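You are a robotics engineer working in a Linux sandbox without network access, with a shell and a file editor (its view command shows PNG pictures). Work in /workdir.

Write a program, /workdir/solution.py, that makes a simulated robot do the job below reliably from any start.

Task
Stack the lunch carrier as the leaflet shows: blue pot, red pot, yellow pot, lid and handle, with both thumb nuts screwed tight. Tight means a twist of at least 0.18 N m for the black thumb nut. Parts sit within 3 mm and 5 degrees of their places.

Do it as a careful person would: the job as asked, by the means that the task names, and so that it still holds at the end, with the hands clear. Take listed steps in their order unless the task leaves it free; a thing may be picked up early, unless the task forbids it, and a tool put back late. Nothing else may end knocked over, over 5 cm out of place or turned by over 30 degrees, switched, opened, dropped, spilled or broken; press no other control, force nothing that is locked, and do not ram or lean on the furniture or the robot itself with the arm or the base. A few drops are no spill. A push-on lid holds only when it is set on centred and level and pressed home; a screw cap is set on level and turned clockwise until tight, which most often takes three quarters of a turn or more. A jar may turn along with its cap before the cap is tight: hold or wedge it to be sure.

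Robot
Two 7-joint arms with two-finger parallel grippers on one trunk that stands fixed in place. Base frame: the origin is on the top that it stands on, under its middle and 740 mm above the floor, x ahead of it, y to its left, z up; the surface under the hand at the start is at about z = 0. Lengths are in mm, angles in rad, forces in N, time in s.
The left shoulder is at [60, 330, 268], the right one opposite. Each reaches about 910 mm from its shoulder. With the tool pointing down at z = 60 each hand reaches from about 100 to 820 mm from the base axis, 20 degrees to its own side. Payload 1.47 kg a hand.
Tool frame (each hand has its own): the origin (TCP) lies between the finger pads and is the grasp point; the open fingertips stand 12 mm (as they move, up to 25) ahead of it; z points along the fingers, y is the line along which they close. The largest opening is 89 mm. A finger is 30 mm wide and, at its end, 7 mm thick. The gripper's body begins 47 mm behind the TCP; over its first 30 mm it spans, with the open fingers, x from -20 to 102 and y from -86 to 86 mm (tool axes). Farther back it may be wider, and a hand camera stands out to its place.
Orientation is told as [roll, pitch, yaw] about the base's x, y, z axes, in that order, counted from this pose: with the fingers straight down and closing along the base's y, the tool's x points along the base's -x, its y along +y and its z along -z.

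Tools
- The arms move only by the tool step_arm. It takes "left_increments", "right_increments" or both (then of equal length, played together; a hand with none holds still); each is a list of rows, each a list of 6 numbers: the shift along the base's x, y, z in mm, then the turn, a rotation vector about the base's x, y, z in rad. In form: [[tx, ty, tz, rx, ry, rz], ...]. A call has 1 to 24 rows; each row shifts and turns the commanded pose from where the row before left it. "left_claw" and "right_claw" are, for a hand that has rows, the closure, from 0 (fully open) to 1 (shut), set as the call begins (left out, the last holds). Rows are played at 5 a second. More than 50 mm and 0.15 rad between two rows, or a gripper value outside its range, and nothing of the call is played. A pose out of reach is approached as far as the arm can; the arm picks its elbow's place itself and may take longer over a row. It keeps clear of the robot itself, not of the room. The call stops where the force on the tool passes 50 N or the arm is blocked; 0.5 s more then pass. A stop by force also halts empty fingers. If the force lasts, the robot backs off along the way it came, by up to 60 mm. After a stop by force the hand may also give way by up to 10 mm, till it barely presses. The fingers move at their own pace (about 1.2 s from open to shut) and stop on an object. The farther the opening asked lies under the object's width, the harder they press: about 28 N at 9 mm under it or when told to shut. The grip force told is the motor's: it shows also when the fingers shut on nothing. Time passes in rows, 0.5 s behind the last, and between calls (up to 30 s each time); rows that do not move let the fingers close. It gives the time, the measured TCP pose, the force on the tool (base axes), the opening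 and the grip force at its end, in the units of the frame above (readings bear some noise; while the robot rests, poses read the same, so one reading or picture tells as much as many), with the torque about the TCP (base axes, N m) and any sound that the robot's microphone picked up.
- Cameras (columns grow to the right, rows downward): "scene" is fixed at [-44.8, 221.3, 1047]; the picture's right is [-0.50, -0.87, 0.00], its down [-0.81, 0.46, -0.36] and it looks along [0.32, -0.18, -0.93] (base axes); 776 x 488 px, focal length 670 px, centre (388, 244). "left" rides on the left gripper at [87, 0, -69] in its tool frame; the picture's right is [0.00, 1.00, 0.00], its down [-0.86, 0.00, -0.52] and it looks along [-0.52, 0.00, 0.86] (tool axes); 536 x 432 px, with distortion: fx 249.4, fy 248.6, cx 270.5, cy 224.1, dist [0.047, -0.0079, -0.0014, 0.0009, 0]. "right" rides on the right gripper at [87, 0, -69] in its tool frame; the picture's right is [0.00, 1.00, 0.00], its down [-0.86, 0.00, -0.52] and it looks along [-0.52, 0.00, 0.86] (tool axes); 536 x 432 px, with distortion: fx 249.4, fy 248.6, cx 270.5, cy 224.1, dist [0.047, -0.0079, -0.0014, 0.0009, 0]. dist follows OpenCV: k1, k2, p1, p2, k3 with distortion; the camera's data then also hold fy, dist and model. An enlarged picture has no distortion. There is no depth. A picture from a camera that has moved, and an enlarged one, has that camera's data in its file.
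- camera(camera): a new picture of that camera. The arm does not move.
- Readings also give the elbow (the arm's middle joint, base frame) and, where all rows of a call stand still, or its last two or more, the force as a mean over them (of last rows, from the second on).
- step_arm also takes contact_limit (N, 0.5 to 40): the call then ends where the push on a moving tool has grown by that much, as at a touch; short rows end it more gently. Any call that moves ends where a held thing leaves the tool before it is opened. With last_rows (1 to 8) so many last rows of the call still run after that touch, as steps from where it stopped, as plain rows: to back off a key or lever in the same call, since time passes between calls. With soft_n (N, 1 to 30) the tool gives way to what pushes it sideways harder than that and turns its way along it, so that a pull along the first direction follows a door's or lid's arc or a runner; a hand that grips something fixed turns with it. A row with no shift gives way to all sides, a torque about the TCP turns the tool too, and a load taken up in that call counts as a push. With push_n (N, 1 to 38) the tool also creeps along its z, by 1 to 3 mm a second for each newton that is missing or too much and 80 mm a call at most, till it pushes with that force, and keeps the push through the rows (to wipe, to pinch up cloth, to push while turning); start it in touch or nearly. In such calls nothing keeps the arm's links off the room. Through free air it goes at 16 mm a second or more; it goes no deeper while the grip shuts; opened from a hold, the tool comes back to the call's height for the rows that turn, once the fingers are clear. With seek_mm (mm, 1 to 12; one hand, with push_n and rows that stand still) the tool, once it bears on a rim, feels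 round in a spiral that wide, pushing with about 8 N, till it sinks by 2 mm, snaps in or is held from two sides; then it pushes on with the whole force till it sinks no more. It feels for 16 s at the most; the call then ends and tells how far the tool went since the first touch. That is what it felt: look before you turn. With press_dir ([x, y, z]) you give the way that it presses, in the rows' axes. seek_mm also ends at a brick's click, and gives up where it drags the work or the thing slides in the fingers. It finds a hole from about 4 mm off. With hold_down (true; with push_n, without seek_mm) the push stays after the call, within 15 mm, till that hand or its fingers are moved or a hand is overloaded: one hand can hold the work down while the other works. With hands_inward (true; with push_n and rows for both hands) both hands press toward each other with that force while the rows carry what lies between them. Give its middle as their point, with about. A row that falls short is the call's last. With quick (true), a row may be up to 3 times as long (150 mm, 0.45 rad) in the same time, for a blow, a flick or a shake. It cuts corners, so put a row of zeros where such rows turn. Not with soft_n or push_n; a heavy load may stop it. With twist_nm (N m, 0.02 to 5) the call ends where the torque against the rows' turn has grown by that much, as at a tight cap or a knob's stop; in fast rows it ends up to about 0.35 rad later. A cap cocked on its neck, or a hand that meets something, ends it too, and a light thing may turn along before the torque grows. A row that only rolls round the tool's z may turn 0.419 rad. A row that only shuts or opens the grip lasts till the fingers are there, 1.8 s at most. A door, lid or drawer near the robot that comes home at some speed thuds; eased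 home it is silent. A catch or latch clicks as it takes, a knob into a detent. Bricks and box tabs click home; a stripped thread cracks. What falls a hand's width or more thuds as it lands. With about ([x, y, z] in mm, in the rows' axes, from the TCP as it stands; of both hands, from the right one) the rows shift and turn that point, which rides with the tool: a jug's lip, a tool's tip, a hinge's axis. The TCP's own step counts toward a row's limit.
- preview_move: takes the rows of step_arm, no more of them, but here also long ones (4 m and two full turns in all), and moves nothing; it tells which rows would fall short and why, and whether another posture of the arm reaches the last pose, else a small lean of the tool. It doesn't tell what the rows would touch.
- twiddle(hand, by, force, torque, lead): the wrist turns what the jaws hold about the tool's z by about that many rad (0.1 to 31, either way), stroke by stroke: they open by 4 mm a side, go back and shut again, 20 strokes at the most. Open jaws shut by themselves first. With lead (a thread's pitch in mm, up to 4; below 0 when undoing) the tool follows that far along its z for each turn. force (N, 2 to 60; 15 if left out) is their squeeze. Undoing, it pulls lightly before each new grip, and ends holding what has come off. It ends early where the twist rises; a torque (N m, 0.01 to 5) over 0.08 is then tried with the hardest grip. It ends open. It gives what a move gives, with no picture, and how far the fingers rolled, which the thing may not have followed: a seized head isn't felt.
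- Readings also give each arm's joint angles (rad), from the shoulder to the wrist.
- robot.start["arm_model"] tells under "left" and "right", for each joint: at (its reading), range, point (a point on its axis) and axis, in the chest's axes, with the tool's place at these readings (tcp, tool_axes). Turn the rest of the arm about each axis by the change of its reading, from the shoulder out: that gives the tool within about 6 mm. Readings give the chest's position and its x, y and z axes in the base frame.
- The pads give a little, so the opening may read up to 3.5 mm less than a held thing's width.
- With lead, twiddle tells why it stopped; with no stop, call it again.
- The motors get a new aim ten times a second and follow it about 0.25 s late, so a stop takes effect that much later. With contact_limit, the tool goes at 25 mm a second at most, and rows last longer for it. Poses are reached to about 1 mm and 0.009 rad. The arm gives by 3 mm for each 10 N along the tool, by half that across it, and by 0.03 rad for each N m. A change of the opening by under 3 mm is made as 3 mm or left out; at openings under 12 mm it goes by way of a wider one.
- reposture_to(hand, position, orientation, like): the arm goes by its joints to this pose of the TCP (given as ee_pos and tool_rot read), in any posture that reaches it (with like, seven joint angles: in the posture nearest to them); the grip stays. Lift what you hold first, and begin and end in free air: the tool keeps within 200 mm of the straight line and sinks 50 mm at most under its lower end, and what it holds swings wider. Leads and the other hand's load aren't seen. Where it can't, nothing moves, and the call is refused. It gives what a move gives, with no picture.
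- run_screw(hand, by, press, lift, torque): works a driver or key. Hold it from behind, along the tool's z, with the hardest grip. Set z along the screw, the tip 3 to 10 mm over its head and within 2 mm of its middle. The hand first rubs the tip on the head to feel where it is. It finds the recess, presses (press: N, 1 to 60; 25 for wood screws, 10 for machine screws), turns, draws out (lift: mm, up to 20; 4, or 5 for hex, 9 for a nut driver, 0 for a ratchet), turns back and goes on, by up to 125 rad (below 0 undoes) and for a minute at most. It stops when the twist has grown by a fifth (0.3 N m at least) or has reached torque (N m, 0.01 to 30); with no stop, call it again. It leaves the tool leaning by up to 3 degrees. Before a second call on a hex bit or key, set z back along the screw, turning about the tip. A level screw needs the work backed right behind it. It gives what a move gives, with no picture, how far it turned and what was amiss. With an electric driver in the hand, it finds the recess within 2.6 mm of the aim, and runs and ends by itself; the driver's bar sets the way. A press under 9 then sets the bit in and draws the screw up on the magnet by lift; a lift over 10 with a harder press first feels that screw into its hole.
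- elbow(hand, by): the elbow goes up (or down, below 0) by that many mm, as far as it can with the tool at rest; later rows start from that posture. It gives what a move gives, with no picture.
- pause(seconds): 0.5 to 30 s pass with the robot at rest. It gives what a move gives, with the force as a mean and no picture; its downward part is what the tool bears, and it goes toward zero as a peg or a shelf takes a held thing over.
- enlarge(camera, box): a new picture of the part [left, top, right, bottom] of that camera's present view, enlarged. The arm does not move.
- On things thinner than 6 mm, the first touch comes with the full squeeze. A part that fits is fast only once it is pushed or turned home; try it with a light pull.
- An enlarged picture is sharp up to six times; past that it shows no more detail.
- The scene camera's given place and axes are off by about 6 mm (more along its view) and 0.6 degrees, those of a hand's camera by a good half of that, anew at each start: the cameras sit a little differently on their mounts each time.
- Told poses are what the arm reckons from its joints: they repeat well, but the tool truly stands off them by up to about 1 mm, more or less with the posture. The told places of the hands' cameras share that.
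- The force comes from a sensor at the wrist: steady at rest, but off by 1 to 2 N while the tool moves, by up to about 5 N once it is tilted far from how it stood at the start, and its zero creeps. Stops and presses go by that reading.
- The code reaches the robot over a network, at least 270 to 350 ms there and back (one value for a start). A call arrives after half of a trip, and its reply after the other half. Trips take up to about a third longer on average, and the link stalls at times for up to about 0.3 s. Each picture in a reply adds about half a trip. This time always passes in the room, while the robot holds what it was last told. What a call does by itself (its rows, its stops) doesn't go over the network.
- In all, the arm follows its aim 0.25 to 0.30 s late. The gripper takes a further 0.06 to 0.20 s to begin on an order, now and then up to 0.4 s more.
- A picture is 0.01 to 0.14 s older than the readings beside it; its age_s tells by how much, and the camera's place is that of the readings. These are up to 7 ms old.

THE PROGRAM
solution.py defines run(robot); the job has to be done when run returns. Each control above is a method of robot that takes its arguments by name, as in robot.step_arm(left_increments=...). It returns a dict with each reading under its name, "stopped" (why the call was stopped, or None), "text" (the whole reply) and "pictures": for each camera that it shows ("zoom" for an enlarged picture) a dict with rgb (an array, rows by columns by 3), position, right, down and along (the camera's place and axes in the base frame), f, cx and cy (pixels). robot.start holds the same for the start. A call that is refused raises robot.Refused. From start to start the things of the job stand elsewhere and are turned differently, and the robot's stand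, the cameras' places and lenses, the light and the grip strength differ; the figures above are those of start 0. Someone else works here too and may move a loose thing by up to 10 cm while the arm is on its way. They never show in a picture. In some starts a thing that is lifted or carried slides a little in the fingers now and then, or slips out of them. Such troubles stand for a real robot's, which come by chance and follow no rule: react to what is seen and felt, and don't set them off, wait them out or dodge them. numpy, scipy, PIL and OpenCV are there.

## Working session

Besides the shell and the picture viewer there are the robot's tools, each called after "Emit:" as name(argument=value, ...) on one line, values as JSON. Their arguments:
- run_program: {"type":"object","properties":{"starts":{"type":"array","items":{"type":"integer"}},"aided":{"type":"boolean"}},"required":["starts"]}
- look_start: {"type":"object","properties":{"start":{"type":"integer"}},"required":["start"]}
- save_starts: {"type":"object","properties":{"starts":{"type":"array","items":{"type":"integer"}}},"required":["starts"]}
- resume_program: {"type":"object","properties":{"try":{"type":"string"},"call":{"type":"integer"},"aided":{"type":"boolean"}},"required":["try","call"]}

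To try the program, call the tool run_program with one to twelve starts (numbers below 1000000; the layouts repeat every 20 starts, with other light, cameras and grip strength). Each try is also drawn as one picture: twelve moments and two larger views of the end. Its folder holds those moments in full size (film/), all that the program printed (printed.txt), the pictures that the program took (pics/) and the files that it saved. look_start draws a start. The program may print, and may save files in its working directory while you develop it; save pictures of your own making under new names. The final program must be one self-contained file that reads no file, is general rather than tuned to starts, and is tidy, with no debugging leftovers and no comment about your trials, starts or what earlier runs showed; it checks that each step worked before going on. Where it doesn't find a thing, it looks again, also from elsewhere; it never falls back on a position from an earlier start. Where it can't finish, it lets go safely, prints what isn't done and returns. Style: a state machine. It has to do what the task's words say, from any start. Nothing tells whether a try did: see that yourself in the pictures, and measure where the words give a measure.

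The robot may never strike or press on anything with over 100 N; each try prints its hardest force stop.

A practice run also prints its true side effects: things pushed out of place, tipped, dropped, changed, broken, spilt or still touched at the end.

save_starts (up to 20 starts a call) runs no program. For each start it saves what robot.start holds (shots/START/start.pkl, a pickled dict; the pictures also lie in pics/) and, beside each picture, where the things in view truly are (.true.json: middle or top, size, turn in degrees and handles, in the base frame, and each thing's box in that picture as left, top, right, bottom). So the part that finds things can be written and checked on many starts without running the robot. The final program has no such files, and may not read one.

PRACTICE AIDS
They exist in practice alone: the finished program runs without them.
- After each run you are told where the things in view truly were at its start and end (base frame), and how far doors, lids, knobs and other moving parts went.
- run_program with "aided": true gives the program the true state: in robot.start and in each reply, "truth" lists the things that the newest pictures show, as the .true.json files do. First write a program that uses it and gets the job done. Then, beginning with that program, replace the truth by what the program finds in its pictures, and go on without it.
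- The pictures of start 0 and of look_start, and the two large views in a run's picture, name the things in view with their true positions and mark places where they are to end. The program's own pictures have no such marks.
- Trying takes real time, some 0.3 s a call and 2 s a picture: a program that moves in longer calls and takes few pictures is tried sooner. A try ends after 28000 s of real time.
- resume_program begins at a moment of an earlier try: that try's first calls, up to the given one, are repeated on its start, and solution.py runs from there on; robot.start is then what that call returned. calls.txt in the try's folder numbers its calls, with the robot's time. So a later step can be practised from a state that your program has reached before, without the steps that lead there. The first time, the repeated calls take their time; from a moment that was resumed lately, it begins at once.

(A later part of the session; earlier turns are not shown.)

View /workdir/tmp/m.png

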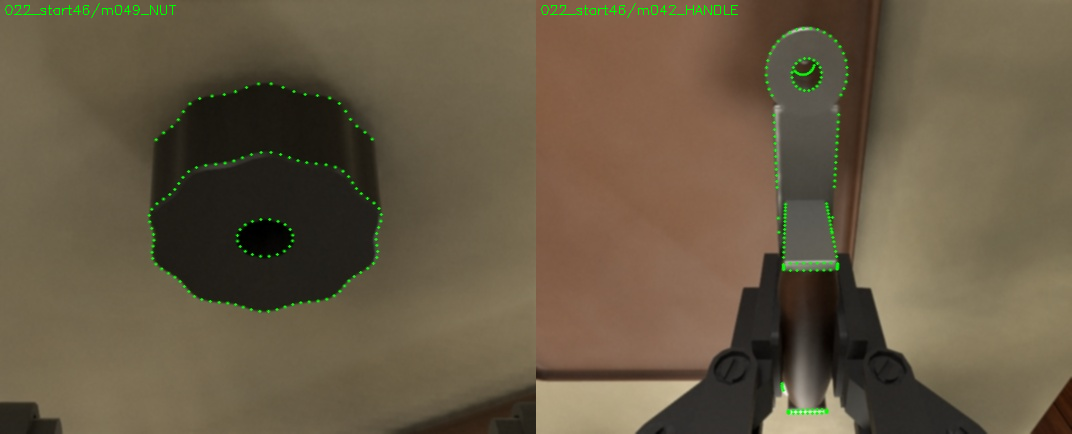

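```bash
cd /workdir && for s in 49 46 50; do grep -A5 "s slide" runs/022_start$s/dbg.txt | grep "NUT\|slide" | cut -c1-150; grep -B1 -A1 "push_n': 4" runs/022_start$s/log.txt | cut -c1-190; done; grep -B8 -A12 ">> lid" runs/022_start48/dbg.txt | cut -c1-170; grep -B8 -A5 ">> lid" runs/022_start55/dbg.txt | cut -c1-250;  grep -B3 -A5 ">> nut" runs/022_start52/dbg.txt | cut -c1-170
```

```text
687s slide nut
   m70 NUT [ 193.8 -270.3    5.7]/0.0/t0.0 sc 0.71 n 123  [193,-271,13]/-108/t0 [415,105,169]/133/t0
692.7 step_arm r n13 {'contact_limit': 3} | [186.7, -274.5, 47.9] [0.007, -0.295, -2.686] F[0.1, -0.4, -0.3] T[0.02, 0.11, 0.0] op0.0 q3 0.55 q7 -0.29 stopped in row 11 (right hand): the for
696.4 step_arm r n14 {'push_n': 4, 'press_dir': [0, 0, -1]} | [214.3, -227.4, 33.5] [0.005, -0.295, -2.686] F[0.0, -0.5, -0.9] T[0.05, 0.05, -0.01] op0.0 q3 0.67 q7 -0.16 
698.6 step_arm r n3 {} | [213.6, -227.7, 53.8] [0.007, -0.295, -2.686] F[0.0, -0.4, -1.0] T[0.02, 0.05, 0.0] op0.0 q3 0.63 q7 -0.18 
687s slide nut
   m70 NUT [ 277.8 -162.9    6. ]/6.4/t0.0 sc 0.74 n 121  [278,-163,13]/6/t0 [287,134,169]/-165/t0
692.3 step_arm r n12 {'contact_limit': 3} | [241.5, -203.5, 44.2] [0.004, 0.002, -1.777] F[0.0, 0.0, 0.8] T[0.03, -0.05, 0.03] op0.0 q3 0.59 q7 -1.10 stopped in row 11 (right hand): the forc
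696.0 step_arm r n14 {'push_n': 4, 'press_dir': [0, 0, -1]} | [278.6, -162.6, 44.1] [0.002, 0.0, -1.785] F[-1.0, -1.2, 3.9] T[0.0, -0.12, 0.04] op0.0 q3 0.69 q7 -0.98 
697.5 step_arm r n3 {} | [278.0, -163.0, 62.7] [0.003, 0.002, -1.788] F[-0.5, -0.5, 0.5] T[0.08, -0.09, 0.03] op0.0 q3 0.65 q7 -1.00 
701s slide nut
   m70 NUT [ 281.6 -130.3    7. ]/135.5/t0.0 sc 0.73 n 122  [281,-131,13]/-80/t0 [309,232,169]/-104/t0
706.2 step_arm r n13 {'contact_limit': 3} | [247.1, -170.2, 44.8] [-0.005, 0.003, -1.606] F[0.5, -0.6, 0.5] T[0.1, 0.07, -0.01] op0.0 q3 0.84 q7 -1.29 stopped in row 12 (right hand): the for
709.9 step_arm r n14 {'push_n': 4, 'press_dir': [0, 0, -1]} | [283.8, -129.6, 44.7] [-0.005, 0.002, -1.606] F[-0.9, -1.8, 4.2] T[0.09, 0.04, -0.01] op0.0 q3 0.98 q7 -1.14 
711.4 step_arm r n3 {} | [283.3, -129.6, 64.1] [-0.005, 0.003, -1.606] F[0.4, -0.7, 0.4] T[0.11, 0.07, -0.01] op0.0 q3 0.91 q7 -1.18 
   slid [-0.3  0.1 -0.3  0.  -0.   0.1] held [ -0.3 -49.8  53.9] open 6.8
254s inspect yellow pot
   m32 POT [350.4  96.2  86.5]/-158.4/t0.6 sc 0.58 n 249  
   true frame [350,96,88]/22/t0 part [351,96,108]/22/t0
256s search lid
264s approach lid
   m33 LID [ 292.7 -104.4   12.5]/-0.0/t0.0 sc 0.05 n 151  [359,-133,21]/-89/t0
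   true frame [350,96,88]/22/t0 part [359,-133,21]/-89/t0
>> lid: it is not where it was
271s recover lid
276s search lid
279s approach lid
   m34 LID [ 366.  -135.4    5.4]/-0.0/t0.1 sc 0.76 n 150  [366,-135,21]/-89/t0
   true frame [350,96,88]/22/t0 part [366,-135,21]/-89/t0
287s pick lid
   m35 LID [ 365.  -135.4   41.1]/0.5/t0.6 sc 0.69 n 123  [365,-135,57]/-89/t0
   slid [-0.3  0.3  0.5  0.2 -0.1  0. ] held [-0.3 -0.1 42. ] open 25.8
296s aim lid
   extra {'right hand out of reach, approached as far as the arm can': 'row 1'}
   m36 carrier [351.4  97.6   0.4]/21.6/t0.4 sc 0.55 n 688 [0.58, 0.51] 
   m37 LID [350.7  96.4 212.5]/-2.3/t0.2 sc 0.65 n 123  [350,97,228]/-91/t0
   m32 POT [420.5 152.7  87.2]/127.5/t0.4 sc 0.61 n 250  
   true frame [421,153,88]/-53/t0 part [421,152,108]/127/t0
237s search lid
245s approach lid
   m33 LID [294.6 -57.1   5.8]/-0.0/t0.0 sc 0.76 n 151  [295,-57,21]/-90/t0
   true frame [421,153,88]/-53/t0 part [295,-57,21]/-90/t0
252s pick lid
   ! step_arm stopped in row 5 (right hand): the held thing left the tool; [294.7, -57.1, 83.1] [0.0, 0.0, 0.6] 0.0
>> lid: the hand did not get where it was to go
261s recover lid
266s search lid
269s approach lid
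   m34 LID [296.6 -53.8   5.7]/-0.0/t0.0 sc 0.76 n 149  [297,-54,21]/-89/t0
   true frame [421,153,88]/-53/t0 part [297,-54,21]/-89/t0
385s approach nut
   m49 NUT [  81.1 -233.1    0.1]/6.5/t0.0 sc 0.13 n 124  [76,-162,8]/11/t0 [4,-191,8]/-69/t0
   true frame [337,147,88]/35/t0 part [76,-162,8]/11/t0 [4,-191,8]/-69/t0
>> nut: it is not where it was
394s recover nut
   extra {'right hand out of reach, approached as far as the arm can': 'row 1'}
402s search nut
410s approach nut
   m50 NUT [   4.1 -191.3    0.7]/75.0/t0.0 sc 0.68 n 123  [76,-162,8]/11/t0 [4,-191,8]/-69/t0
```

```bash
cd /workdir && for s in 49 44 42 47 50 55 52 46 48; do echo == $s; grep -A3 "s tighten\|s inspect_nut" runs/022_start$s/dbg.txt | grep "tw \|carrier\|tighten\|>>" | awk '/tighten/{printf "%s",$1} /tw /{$1="";print} /carrier/{print "    ",$0}' | cut -c1-130 | sed 's/ sc .*//'; done
```

```text
== 49
619s 0 -1 3 13 11 11 13 14 1 0 0
        m66 carrier [341.7 104.9  -0.6]/0.9/t0.4
951s967s        m88 carrier [338.8 107.4  -0. ]/1.4/t0.3
1002s        m92 carrier [339.  107.6  -0.2]/0.7/t0.5
1033s        m96 carrier [342.3 102.4  -0.2]/-5.2/t0.1
        m98 carrier [342.2 101.7  -0.7]/-7.9/t0.0
1072s        m102 carrier [339.8 106.5  -0.8]/-15.3/t0.1
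== 44
635s 1 0 9 14 11 2 18 14 1 -1 0
        m64 carrier [389.8 160.4   0.4]/27.0/t0.1
888s -1 1 7 10 12 11 19 21 0
902s -1 1 22 25 26 28 0 -1 -1
        m81 carrier [386.1 158.1  -0.1]/26.1/t0.2
        m83 carrier [385.5 159.3  -0.2]/26.0/t0.3
944s 2 3 14 4 26 33 33 34 1 0 1
        m87 carrier [378.3 162.   -0.2]/18.8/t0.2
== 42
659s -1 6 14 17 15 -1 -1 0
        m66 carrier [380.6 210.8   1.1]/112.5/t0.4
897s 1 9 12 9 19 13 17 16 23 24 28 29 1 0 1
        m83 carrier [382.5 207.8  -0.2]/112.2/t0.3
934s 2 6 27 31 29 30 1 1 0
        m87 carrier [382.7 207.9  -0.2]/112.4/t0.3
        m89 carrier [382.4 209.2   0.6]/111.4/t0.2
970s -1 10 47 39 38 0 -1 0
        m93 carrier [382.5 209.3   0.6]/111.3/t0.2
== 47
587s -1 0 5 14 12 15 0 0 0
        m64 carrier [313.7 149.4   0.3]/10.9/t0.4
843s 0 1 -1 11 10 12 13 16 14 13 23 22 27 0
864s 0 8 25 29 29 28 1 0 1
        m83 carrier [311.6 148.    0.4]/10.5/t0.2
        m85 carrier [311.5 148.2  -0.3]/11.0/t0.1
896s 0 -11 17 7 34 26 36 -1 0 0
        m89 carrier [308.7 149.9  -0.3]/6.6/t0.0
== 50
640s 0 0 8 4 -3 17 16 16 0 0 0
        m66 carrier [319.2 158.9   1.9]/98.0/t0.2
918s 0 3 9 12 11 8 16 19 0
930s -1 0 21 15 10 -6 20 24 27 -1 -1 0
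        m85 carrier [321.  155.2   1.5]/96.8/t0.5
964s -1 0 22 17 10 -6 33 27 34 0 0 -1
        m89 carrier [320.7 155.1   1.4]/96.9/t0.5
        m91 carrier [320.5 155.6   1.4]/96.9/t0.2
1002s 0 -1 10 -5 43 44 45 0 -1 0
        m95 carrier [320.9 155.1   1.6]/95.7/t0.1
== 55
624s -1 1 16 15 14 -1 -1 -1
        m67 carrier [419.2 152.7   0.3]/127.1/t0.3
851s -1 -1 7 6 -1 10 11 12 16 19 21 -1
868s 0 -4 -3 24 22 33 -1 0 -1
        m84 carrier [420.6 151.3   0.2]/126.0/t0.4
892s 0 4 30 31 33 -1 -1 -1
        m88 carrier [420.5 150.7   0.2]/125.5/t0.4
        m90 carrier [419.7 151.2   0.2]/125.7/t0.2
925s 0 3 45 43 36 -1 -1 -1
        m94 carrier [419.9 151.6   0.2]/125.7/t0.2
== 52
655s 0 -1 6 15 16 14 1 0 1
        m67 carrier [338.4 147.6  -0.8]/33.7/t0.5
926s 1 4 5 11 16 15 20 14 28 20 33 25 36 0 0 1
        m85 carrier [338.  147.6   0.2]/32.6/t0.2
        m87 carrier [337.5 147.3  -0.9]/32.7/t0.3
971s 1 -7 27 21 19 9 43 47 47 0 0 0
        m91 carrier [337.6 147.2  -0.9]/32.4/t0.3
== 46
624s 2 3 12 15 18 16 2 3 2
        m66 carrier [360.9 127.9   0.2]/175.9/t0.3
910s 3 -2 -1 15 17 22 29 29 34 2 2 2
        m84 carrier [363.1 128.3   0.2]/174.9/t0.2
        m86 carrier [362.8 128.3   0.1]/175.5/t0.1
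945s 2 1 21 20 11 23 30 36 33 2 2 2
        m90 carrier [362.5 128.6   0.4]/174.4/t0.3
== 48
656s -1 1 7 13 19 14 -1 0 -1
        m67 carrier [352.2  97.7  -0.4]/19.9/t0.5
888s -1 -3 -3 13 15 12 13 19 21 24 22 26 -1 -2 0
        m83 carrier [348.   95.8   0.3]/19.2/t0.1
922s -2 5 24 33 31 -1 -2 -2
        m87 carrier [347.9  95.9   0.1]/19.0/t0.2
        m89 carrier [347.7  95.6  -0. ]/19.6/t0.3
954s -1 6 36 36 30 -2 -1 -2
        m93 carrier [348.   95.8  -0. ]/18.5/t0.3
```

```bash
cd /workdir && wc -l src/*.py && cat src/a_geometry.py src/b_shapes.py
```

```text
   74 src/a_geometry.py
  175 src/b_shapes.py
  220 src/c_vision.py
  215 src/d_arm.py
   88 src/e_parts.py
  549 src/f_job.py
 1321 total
"""Stack the lunch carrier: blue pot, red pot, yellow pot, lid, handle and two thumb nuts.

Things are found and measured by fitting edge models to the hand cameras' pictures. The
camera of the carrying hand sees both the part and the rods, so that each part is aimed
relative to the rods and not by dead reckoning. A state machine takes the parts in turn.
Lengths are in mm, angles in rad, poses are 4 x 4 matrices.
"""
import math
from collections import Counter, namedtuple
from itertools import product

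import cv2
import numpy as np
from scipy.spatial.transform import Rotation

# ------------------------------------------------------------------------------------ poses

inverse = np.linalg.inv
length = np.linalg.norm
FINGERS_DOWN = np.diag([-1.0, 1.0, -1.0, 1.0])


def rigid(x=0.0, y=0.0, z=0.0, rx=0.0, ry=0.0, rz=0.0):
    """The pose with this place and this rotation vector."""
    pose = np.eye(4)
    pose[:3, :3] = Rotation.from_rotvec([rx, ry, rz]).as_matrix()
    pose[:3, 3] = x, y, z
    return pose


def numbers(pose):
    """Place and rotation vector of a pose: the inverse of rigid."""
    return np.r_[pose[:3, 3], Rotation.from_matrix(pose[:3, :3]).as_rotvec()]


def increment(start, goal):
    """Shift and turn, in the base's axes, that lead from one pose to another."""
    return np.r_[goal[:3, 3] - start[:3, 3], numbers(goal @ inverse(start))[3:]]


def apply(pose, points):
    return np.asarray(points, float) @ pose[:3, :3].T + pose[:3, 3]


def at_height(pose, z):
    return rigid(z=z - pose[2, 3]) @ pose


def wrap(angle):
    return (angle + math.pi) % math.tau - math.pi


def yaw_of(pose):
    """The turn about the vertical of a roughly upright pose."""
    return math.atan2(pose[1, 0] - pose[0, 1], pose[0, 0] + pose[1, 1])


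def tilt_of(pose):
    return math.acos(min(1.0, abs(pose[2, 2])))


def levelled(pose):
    return rigid(*pose[:3, 3], rz=yaw_of(pose))


def apart(a, b):
    """The level distance between two poses."""
    return length(a[:2, 3] - b[:2, 3])


def tool_pose(place, yaw, pitch=0.0):
    return rigid(*place, rz=yaw) @ rigid(ry=pitch) @ FINGERS_DOWN


# ----------------------------------------------------------------------------------- shapes

ROD_X = 74.0
ROD_TOP = 176.6
POT_HEIGHT = 44.0
POT_WALL = 54.0
NUT_HEIGHT = 15.0
TRAY_FLOOR = 5.0
TRAY_HALF = np.array([150.0, 130.0])
SIDES = (1, -1)


def arc(x, z, radius, count, about=0.0, half=math.pi, near=False):
    """Edge samples of a level arc: rows of point, tangent and the way it must face."""
    angle = about + half * ((2 * np.arange(count) + 1) / count - 1)
    out = np.c_[np.cos(angle), np.sin(angle), np.zeros(count)]
    return np.c_[[x, 0, z] + radius * out, np.cross([0, 0, 1], out), out * near]


def line(start, end, count, facing=(0, 0, 0)):
    """Edge samples of a straight edge."""
    way = np.subtract(end, start)
    points = start + np.outer((np.arange(count) + 0.5) / count, way)
    return np.c_[points, np.tile(np.r_[way / length(way), facing], (count, 1))]


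def hidden(points, eye, solids):
    """Which points lie behind upright cylinders, given as x, y, radius, bottom, top."""
    ray = eye - points
    rise = np.where(abs(ray[:, 2]) < 1e-6, 1e-6, ray[:, 2])
    covered = np.zeros(len(points), bool)
    for x, y, radius, bottom, top in solids:
        enter, leave = np.clip(np.sort([(z - points[:, 2]) / rise for z in (bottom, top)], 0), 0, 1)
        off = points[:, :2] - (x, y)
        nearest = np.clip(-(off * ray[:, :2]).sum(1) / (ray[:, :2] ** 2 + 1e-9).sum(1), enter, leave)
        covered |= (leave > enter) & (length(off + nearest[:, None] * ray[:, :2], axis=1) < radius)
    return covered


class Shape:
    """Edge model of a thing, with the origin under its middle and x along its length.

    top: the edges that lie in about one level plane; the thing is first sought by them.
    edges: its other sharp edges. posts: cylinders (x, radius, bottom, top, samples) that
    show an outline. solids: cylinders that hide what lies behind them. bores: holes
    (x, radius, bottom, top) whose lower edge shows through them.
    """

    def __init__(self, top, edges=(), posts=(), solids=(), turns=1, bores=()):
        self.top = np.vstack(top)
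        self.edges = np.vstack([*top, *edges])
        self.posts, self.solids, self.turns, self.bores = list(posts), list(solids), turns, bores
        self.reach = length(self.edges[:, :2], axis=1).max()
        self.centre = np.array([0, 0, (self.edges[:, 2].min() + self.edges[:, 2].max()) / 2])

    def standing(self, off, height=3.0):
        """The spread of the pose of this thing on a level surface, if its edges are so far off."""
        return np.array([off, off, height, 0.002, 0.002, off / self.reach])

    def held(self):
        """The spread of the pose of this thing in the fingers, where it may slide."""
        return np.array([3, 3, 4, 0.07, 0.07, 3 / self.reach])

    def raised(self, z):
        """The same shape, standing so much higher."""
        lift = np.r_[0, 0, z, np.zeros(6)]
        return Shape([self.top + lift], [self.edges[len(self.top):] + lift],
                     [(x, radius, bottom + z, top + z, count) for x, radius, bottom, top, count in self.posts],
                     [(x, y, radius, bottom + z, top + z) for x, y, radius, bottom, top in self.solids], self.turns)

    def seen_from(self, eye):
        """Points and tangents of the edges that show from a place in the thing's frame."""
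        edges = [self.edges]
        for x, radius, bottom, top, count in self.posts:
            bearing = math.atan2(eye[1], eye[0] - x)
            aside = math.acos(radius / max(radius, math.hypot(eye[0] - x, eye[1])))
            for angle in (bearing + aside, bearing - aside):
                foot = [x + radius * math.cos(angle), radius * math.sin(angle)]
                edges.append(line(foot + [bottom], foot + [top], count))
        edges = np.vstack(edges)
        points, facing = edges[:, :3], edges[:, 6:]
        sight = (eye - points) / length(eye - points, axis=1, keepdims=True)
        edges = edges[(~facing.any(1) | ((facing * sight).sum(1) > 0.15)) & ~hidden(points, eye, self.solids)]
        for x, radius, bottom, top in self.bores:
            lower = arc(x, bottom, radius, 36)
            exits = lower[:, :2] + (eye[:2] - lower[:, :2]) * (top - bottom) / (eye[2] - bottom)
            edges = np.vstack([edges, lower[length(exits - (x, 0), axis=1) < radius - 0.8]])
        return edges[:, :3], edges[:, 3:6]


def eyelet(side, radius, hole, bottom, top):
    """Upper edges and lower edge of a ring that goes over a rod."""
    x, outward = side * ROD_X, math.acos(side)
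    return ([arc(x, top, radius, 26, outward, 2.15), arc(x, top, hole, 20)],
            [arc(x, bottom, radius, 14, outward, 2.15, near=True)])


def pot_shape():
    top = [arc(0, POT_HEIGHT, 55.45, 70), arc(0, POT_HEIGHT, 52.3, 70)]
    edges, solids = [arc(0, 4.5, 56, 50, near=True)], [(0, 0, 55.0, 4.5, 43)]
    for side in SIDES:
        upper, lower = eyelet(side, 11.0, 4.0, 32.5, 39.5)
        top += upper + [line([side * 57, y, 39.5], [side * 65, y, 39.5], 4) for y in (8, -8)]
        edges += lower
        solids += [(side * ROD_X, 0, 10.4, 33, 39), (side * 61, 0, 7.6, 33, 39)]
    return Shape(top, edges, [(0, 56, 6, 41, 6)], solids, turns=36)


def lid_shape():
    return Shape([arc(0, 8.1, 56, 110)], [arc(0, 30.8, 12.8, 36), arc(0, 17.5, 12.8, 24, near=True)],
                 [(0, 12.8, 19, 29, 4)], [(0, 0, 12.2, 10, 30), (0, 0, 55.4, 5, 7.6)])


def handle_shape():
    top, edges, solids = [], [], []
    for side in SIDES:
        upper, lower = eyelet(side, 11.4, 4.2, 30.3, 36.1)
        top += upper + [line([side * 38, y, 36], [side * 64, y, 36], 12) for y in (9.7, -9.7)]
        edges += lower + [arc(side * ROD_X, 0, 7.8, 14, near=True)]
        edges += [line([-30, side * 9.7, 36], [30, side * 9.7, 36], 10),
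                  line([-62, side * 9.7, 30.1], [62, side * 9.7, 30.1], 20, (0, side, 0))]
        edges += [line([side * x, -6, 71.2], [side * x, 6, 71.2], 7) for x in (32.3, 34.6)]
        for y in (6.85, -6.85):
            edges += [line([side * 34.8, y, 39], [side * 34.8, y, 70], 14, (side, 0, 0)),
                      line([side * 32.4, y, 71.2], [side * 34.5, y, 71.2], 6)]
        solids += [(side * ROD_X, 0, 10.8, 31, 35.4), (side * ROD_X, 0, 7.2, 0, 31)]
        solids += [(side * 33.3, y, 1.2, 36, 70.5) for y in np.linspace(-5.4, 5.4, 7)]
    solids += [(x, 0, 8.5, 55, 70) for x in range(-24, 25, 6)]
    solids += [(x, 0, 9.0, 31, 35) for x in range(-63, 64, 7)]
    return Shape(top, edges, [(side * ROD_X, 7.8, 1, 29, 7) for side in SIDES], solids, turns=60,
                 bores=[(side * ROD_X, 4.4, 0, 36.1) for side in SIDES])


def nut_shape():
    def lobes(z, count, near=False):
        out, along, facing = np.split(arc(0, 0, 1, count, near=near), 3, axis=1)
        phase = 10 * np.arctan2(out[:, 1:2], out[:, :1])
        radius = 13.45 + 0.45 * np.cos(phase)
        way = radius * along - 4.5 * np.sin(phase) * out
        return np.c_[radius * out + [0, 0, z], way / length(way, axis=1, keepdims=True), facing]

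    return Shape([lobes(14.8, 80), arc(0, NUT_HEIGHT, 3.26, 20)], [lobes(3.6, 60, near=True)],
                 solids=[(0, 0, 12.4, 3.6, 14.5)], turns=20)


def frame_shape():
    top, edges, posts = [], [], []
    for side in SIDES:
        top += [arc(0, 5.8, 60, 40, side * math.pi / 2, 1.35),
                line([side * 83.7, -10, 5.8], [side * 83.7, 10, 5.8], 7)]
        top += [line([side * 60, y, 5.8], [side * 83, y, 5.8], 8) for y in (11.4, -11.4)]
        edges += [arc(side * ROD_X, ROD_TOP, 2.0, 10)]
        posts += [(side * ROD_X, 2.9, 20, 153, 36), (side * ROD_X, 2.9, 157, 174.5, 12)]
    return Shape(top, edges, posts, [(side * ROD_X, 0, 2.6, 0, 175) for side in SIDES], turns=36)


def tray_shape():
    x, y = TRAY_HALF
    top = [line([18 - x, side * y, 12], [x - 18, side * y, 12], 40) for side in SIDES]
    top += [line([side * x, 18 - y, 12], [side * x, y - 18, 12], 36) for side in SIDES]
    return Shape(top, turns=90)


def tray_rim():
    """The rim of the tray, as a row of upright cylinders."""
    corners = [arc(0, 0, 18, 5, math.atan2(y, x), math.pi / 4)[:, :2] + (x, y) * (TRAY_HALF - 18)
               for x, y in product(SIDES, SIDES)]
    return [(*point * (1 - 3 / TRAY_HALF), 3.5, 0, 17) for point in np.vstack([TRAY.top[:, :2], *corners])]


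POT, LID, HANDLE, NUT = pot_shape(), lid_shape(), handle_shape(), nut_shape()
FRAME, TRAY = frame_shape(), tray_shape()
TRAY_RIM = tray_rim()
```

```bash
cd /workdir && cat src/c_vision.py
```

```text
# ----------------------------------------------------------------------------------- vision

EDGE_BINS = 12
Fit = namedtuple("Fit", "pose score shown")


class EdgeMap:
    """Thin edges of a picture, sorted by their direction, for matching a model against."""

    def __init__(self, image):
        gx, gy = (cv2.Sobel(image, cv2.CV_32F, dx, 1 - dx, scale=0.25) for dx in (1, 0))
        xx, yy, xy = (gx * gx).sum(2), (gy * gy).sum(2), (gx * gy).sum(2)
        angle = 0.5 * np.arctan2(2 * xy, xx - yy)
        size = np.sqrt(0.5 * (xx + yy + np.hypot(xx - yy, 2 * xy)))
        rows, columns = np.indices(size.shape, np.float32)
        strength = edge_strength(size, image.mean(2))
        for side in SIDES:
            strength *= size >= cv2.remap(size, columns + side * np.cos(angle), rows + side * np.sin(angle),
                                          cv2.INTER_LINEAR)
        bins = np.arange(EDGE_BINS, dtype=np.float32)[:, None, None] * math.pi / EDGE_BINS
        self.thin = strength * np.exp(4 * (np.cos(2 * (angle - bins)) - 1))
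        self.widened = {}

    def within(self, pixels):
        """The edges widened by so many pixels; clutter, with edges of all directions, counts less."""
        pixels = 1.4 ** round(math.log(max(pixels, 1.0), 1.4))
        if pixels not in self.widened:
            wide = np.minimum(1, [cv2.GaussianBlur(m, (0, 0), pixels) * 2.5 * pixels for m in self.thin])
            self.widened[pixels] = wide - 0.7 * wide.mean(0)
        return self.widened[pixels]


def edge_strength(gradient, brightness):
    contrast = (gradient / (brightness + 30)) ** 2
    return contrast / (contrast + 0.045 ** 2)


def direction_bins(tangents):
    normal = np.arctan2(tangents[..., 0], -tangents[..., 1])
    return np.round(normal * EDGE_BINS / math.pi).astype(int) % EDGE_BINS


def sample(image, pixels):
    pixels = pixels.astype(np.float32)
    return cv2.remap(image, pixels[..., 0], pixels[..., 1], cv2.INTER_LINEAR, borderMode=cv2.BORDER_REPLICATE)


class View:
    """A picture free of distortion, its camera's pose, and the solids that block the sight."""

    def __init__(self, picture, camera, blockers=()):
        self.rgb = cv2.GaussianBlur(picture["rgb"].astype(np.float32), (0, 0), 0.9)
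        self.image = 2 * self.rgb - self.rgb.mean(2, keepdims=True)
        self.camera, self.blockers = camera, list(blockers)
        self.focal = picture["f"]
        self.centre = np.array([picture["cx"], picture["cy"]]) - 0.5
        self.limit = np.array(self.image.shape[1::-1]) - 1
        self.edges = EdgeMap(self.image)

    def pixels(self, local):
        """Where points in the camera's frame show."""
        return self.focal * local[..., :2] / np.maximum(local[..., 2:], 1.0) + self.centre

    def shows(self, points, blockers=()):
        """Which points of the base frame lie in the picture and in clear sight."""
        pixels = self.pixels(apply(inverse(self.camera), points))
        clear = ((pixels > 3) & (pixels < self.limit - 3)).all(1)
        for pose, solids in [*self.blockers, *blockers]:
            back = inverse(pose)
            clear &= ~hidden(apply(back, points), apply(back, self.camera[:3, 3]), solids)
        return clear

    def colours(self, points):
        return sample(self.rgb, self.pixels(apply(inverse(self.camera), points))[None])[0]

    def outline(self, shape, pose, blockers, camera=None):
        """The shape's edges in sight: points in its frame and the camera's, tangents in the picture."""
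        to_camera = inverse(self.camera if camera is None else camera) @ pose
        points, tangents = shape.seen_from(inverse(to_camera)[:3, 3])
        clear = self.shows(apply(pose, points), blockers)
        local, way = apply(to_camera, points[clear]), tangents[clear] @ to_camera[:3, :3].T
        flat = way[:, :2] - local[:, :2] / local[:, 2:] * way[:, 2:]
        return points[clear], local, flat / (length(flat, axis=1, keepdims=True) + 1e-9)

    def agreement(self, shape, pose, trials, tolerance, blockers=()):
        """For each trial change of the pose, how well each edge sample lies on a picture's edge."""
        points, local, tangents = self.outline(shape, pose, blockers)
        if not len(points):
            return np.zeros((len(trials), 0))
        to_camera = inverse(self.camera) @ pose
        axes = (to_camera[:3, :3] @ Rotation.from_rotvec(trials[:, 3:]).as_matrix()).astype(np.float32)
        places = apply(to_camera, shape.centre + trials[:, :3]).astype(np.float32)
        moved = (points - shape.centre).astype(np.float32) @ axes.transpose(0, 2, 1) + places[:, None]
        pixels = np.clip(self.pixels(moved) + 0.5, 0, self.limit).astype(int)
        edges = self.edges.within(tolerance * self.focal / np.median(local[:, 2]))
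        return edges[direction_bins(tangents), pixels[..., 1], pixels[..., 0]]

    def edge_offsets(self, local, tangents, reach):
        """How many pixels across each sample the nearest good edge lies, and a weight for it."""
        normals = np.c_[-tangents[:, 1], tangents[:, 0]]
        steps = np.arange(-int(3 * reach) - 3, int(3 * reach) + 4)
        across = self.pixels(local)[:, None] + steps[:, None] * normals[:, None]
        profile = sum(sample(self.image, across + along * tangents[:, None]) for along in (-1.5, 0, 1.5)) / 3
        slope = length(profile[:, 2:] - profile[:, :-2], axis=2)
        before, here, after = slope[:, :-2], slope[:, 1:-1], slope[:, 2:]
        peaks = edge_strength(here / 2, profile[:, 2:-2].mean(2)) * ((here >= before) & (here > after))
        offsets = steps[2:-2] + np.clip(0.5 * (before - after) / np.minimum(before - 2 * here + after, -1e-6), -1, 1)
        weights = peaks * np.exp(-0.5 * (offsets / reach) ** 2)
        best = np.arange(len(local)), weights.argmax(1)
        return normals, offsets[best], weights[best] / reach ** 2


def nudged(shape, pose, change):
    """The pose changed by a shift and a turn about the shape's centre, in its own axes."""
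    return pose @ rigid(*shape.centre) @ rigid(*change) @ rigid(*-shape.centre)


def assess(shape, views, pose, blockers=(), tolerance=0.5):
    found = np.hstack([view.agreement(shape, pose, np.zeros((1, 6)), tolerance, blockers) for view in views])
    return Fit(pose, found.mean() if found.size else 0.0, found.size)


def search(shape, views, pose, spread, blockers, random):
    """Random search, from coarse to fine; each round draws as the best of the last lay."""
    travel = max(spread[:3].max(), spread[3:].max() * shape.reach)
    scale, mix = 1.0, np.diag(spread)
    while scale * travel > 0.25:
        trials = np.vstack([np.zeros(6), random.normal(size=(1500, 6)) @ mix])
        tolerance = max(0.3, 0.25 * scale * travel)
        found = sum(view.agreement(shape, pose, trials, tolerance, blockers).sum(1) for view in views)
        best = trials[np.argsort(-found)[:50]]
        pose = nudged(shape, pose, best[0])
        scale *= 0.7
        mix = np.linalg.cholesky(np.cov(best.T) + np.diag(0.15 * scale * spread) ** 2).T
    return pose


def refine(shape, views, pose, prior, spread, blockers=(), mount_spread=None, first_cameras=None):
    """Least squares on the edges, held to a prior pose by the spread.

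    With mount_spread, an error of the camera's mount, common to all views, is fitted too.
    Gives the pose and that error.
    """
    wobble = [0.2] * 3 + [0.0005] * 3
    spreads = np.r_[spread, np.full(6, 1e-6) if mount_spread is None else mount_spread, wobble * len(views)]
    state = np.zeros((2 + len(views), 6))
    centred = rigid(*shape.centre)
    state[0] = numbers(inverse(prior @ centred) @ pose @ centred)
    for index, camera in enumerate(first_cameras or ()):
        state[2 + index] = numbers(inverse(views[index].camera) @ camera)
    for reach in (0.9, 0.7, 0.55, 0.45, 0.35, 0.3, 0.25, 0.25):
        pose = nudged(shape, prior, state[0])
        normal, pull = np.diag(spreads ** -2.0), -state.ravel() * spreads ** -2.0
        for index, view in enumerate(views):
            camera = view.camera @ rigid(*(state[1] + state[2 + index]))
            points, local, tangents = view.outline(shape, pose, blockers, camera)
            if not len(points):
                continue
            pixels = max(1.0, reach * view.focal / np.median(local[:, 2]))
            normals, offsets, weights = view.edge_offsets(local, tangents, pixels)
            gain = np.c_[normals, -(normals * local[:, :2]).sum(1) / local[:, 2]] * view.focal / local[:, 2:]
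            own = gain @ camera[:3, :3].T @ pose[:3, :3]
            slopes = np.zeros((len(points), *state.shape))
            slopes[:, 0] = np.c_[own, np.cross(points - shape.centre, own)]
            slopes[:, 1] = slopes[:, 2 + index] = -np.c_[gain, np.cross(local, gain)]
            slopes = slopes.reshape(len(points), -1)
            normal += slopes.T @ (slopes * weights[:, None])
            pull += slopes.T @ (weights * offsets)
        state += np.linalg.solve(normal, pull).reshape(state.shape)
    return nudged(shape, prior, state[0]), state[1]


def measure(shape, views, guess, spread, blockers=(), tries=4):
    """Fit a shape to pictures, from a guess that is off by about the spread."""
    fits = []
    for seed in range(tries):
        pose = search(shape, views, guess, spread, blockers, np.random.default_rng(seed))
        pose, _ = refine(shape, views, pose, guess, spread, blockers)
        fits.append(assess(shape, views, pose, blockers))
    return max(fits, key=lambda fit: fit.score * math.sqrt(fit.shown))


def candidates(shape, view, foot, count):
    """The likeliest poses of a shape that stands at this height anywhere in the picture."""
    cell, half = 1.5, 240
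    level = foot + np.median(shape.top[:, 2])
    eye, along = view.camera[:3, 3], view.camera[:3, 2]
    corner = (eye + along * (level - eye[2]) / along[2])[:2] - cell * half
    rows, columns = np.indices((2 * half, 2 * half))
    ground = np.dstack([corner[0] + cell * columns, corner[1] + cell * rows, np.full(rows.shape, level)])
    pixels = view.pixels(apply(inverse(view.camera), ground))
    inside = ((pixels > 2) & (pixels < view.limit - 2)).all(2)
    margin = int(shape.reach / cell) + 2
    edges = EdgeMap(sample(view.image, pixels)).within(1.4) * inside
    edges = np.pad(edges, ((0, 0), (margin, margin), (margin, margin)))
    best, best_yaw = np.full((half, half), -1.0), np.zeros((half, half))
    for yaw in np.arange(shape.turns) * math.pi / shape.turns:
        turn = rigid(rz=yaw)
        cells = np.round(apply(turn, shape.top[:, :3])[:, :2] / cell).astype(int) + margin
        votes = sum(edges[direction, v:v + 2 * half:2, u:u + 2 * half:2]
                    for (u, v), direction in zip(cells, direction_bins(apply(turn, shape.top[:, 3:6]))))
        best_yaw[votes > best] = yaw
        best = np.maximum(best, votes)
    poses = []
    for _ in range(count):
        row, column = np.unravel_index(best.argmax(), best.shape)
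        poses.append(rigid(*ground[2 * row, 2 * column, :2], foot, rz=best_yaw[row, column]))
        best[max(0, row - 6):row + 7, max(0, column - 6):column + 7] = -1
    return poses


def calibrate(shape, views, guess):
    """Fit a standing shape and the error of the camera's mount to views from several sides."""
    spread = np.array([5.0, 5.0, 5.0, 0.008, 0.008, 0.03])
    singles = [measure(shape, [view], guess, spread).pose for view in views]
    cameras = [guess @ inverse(single) @ view.camera for single, view in zip(singles, views)]
    pose, error = refine(shape, views, guess, guess, shape.standing(10, 5), (), [3.0] * 3 + [0.007] * 3, cameras)
    return pose, rigid(*error)
```

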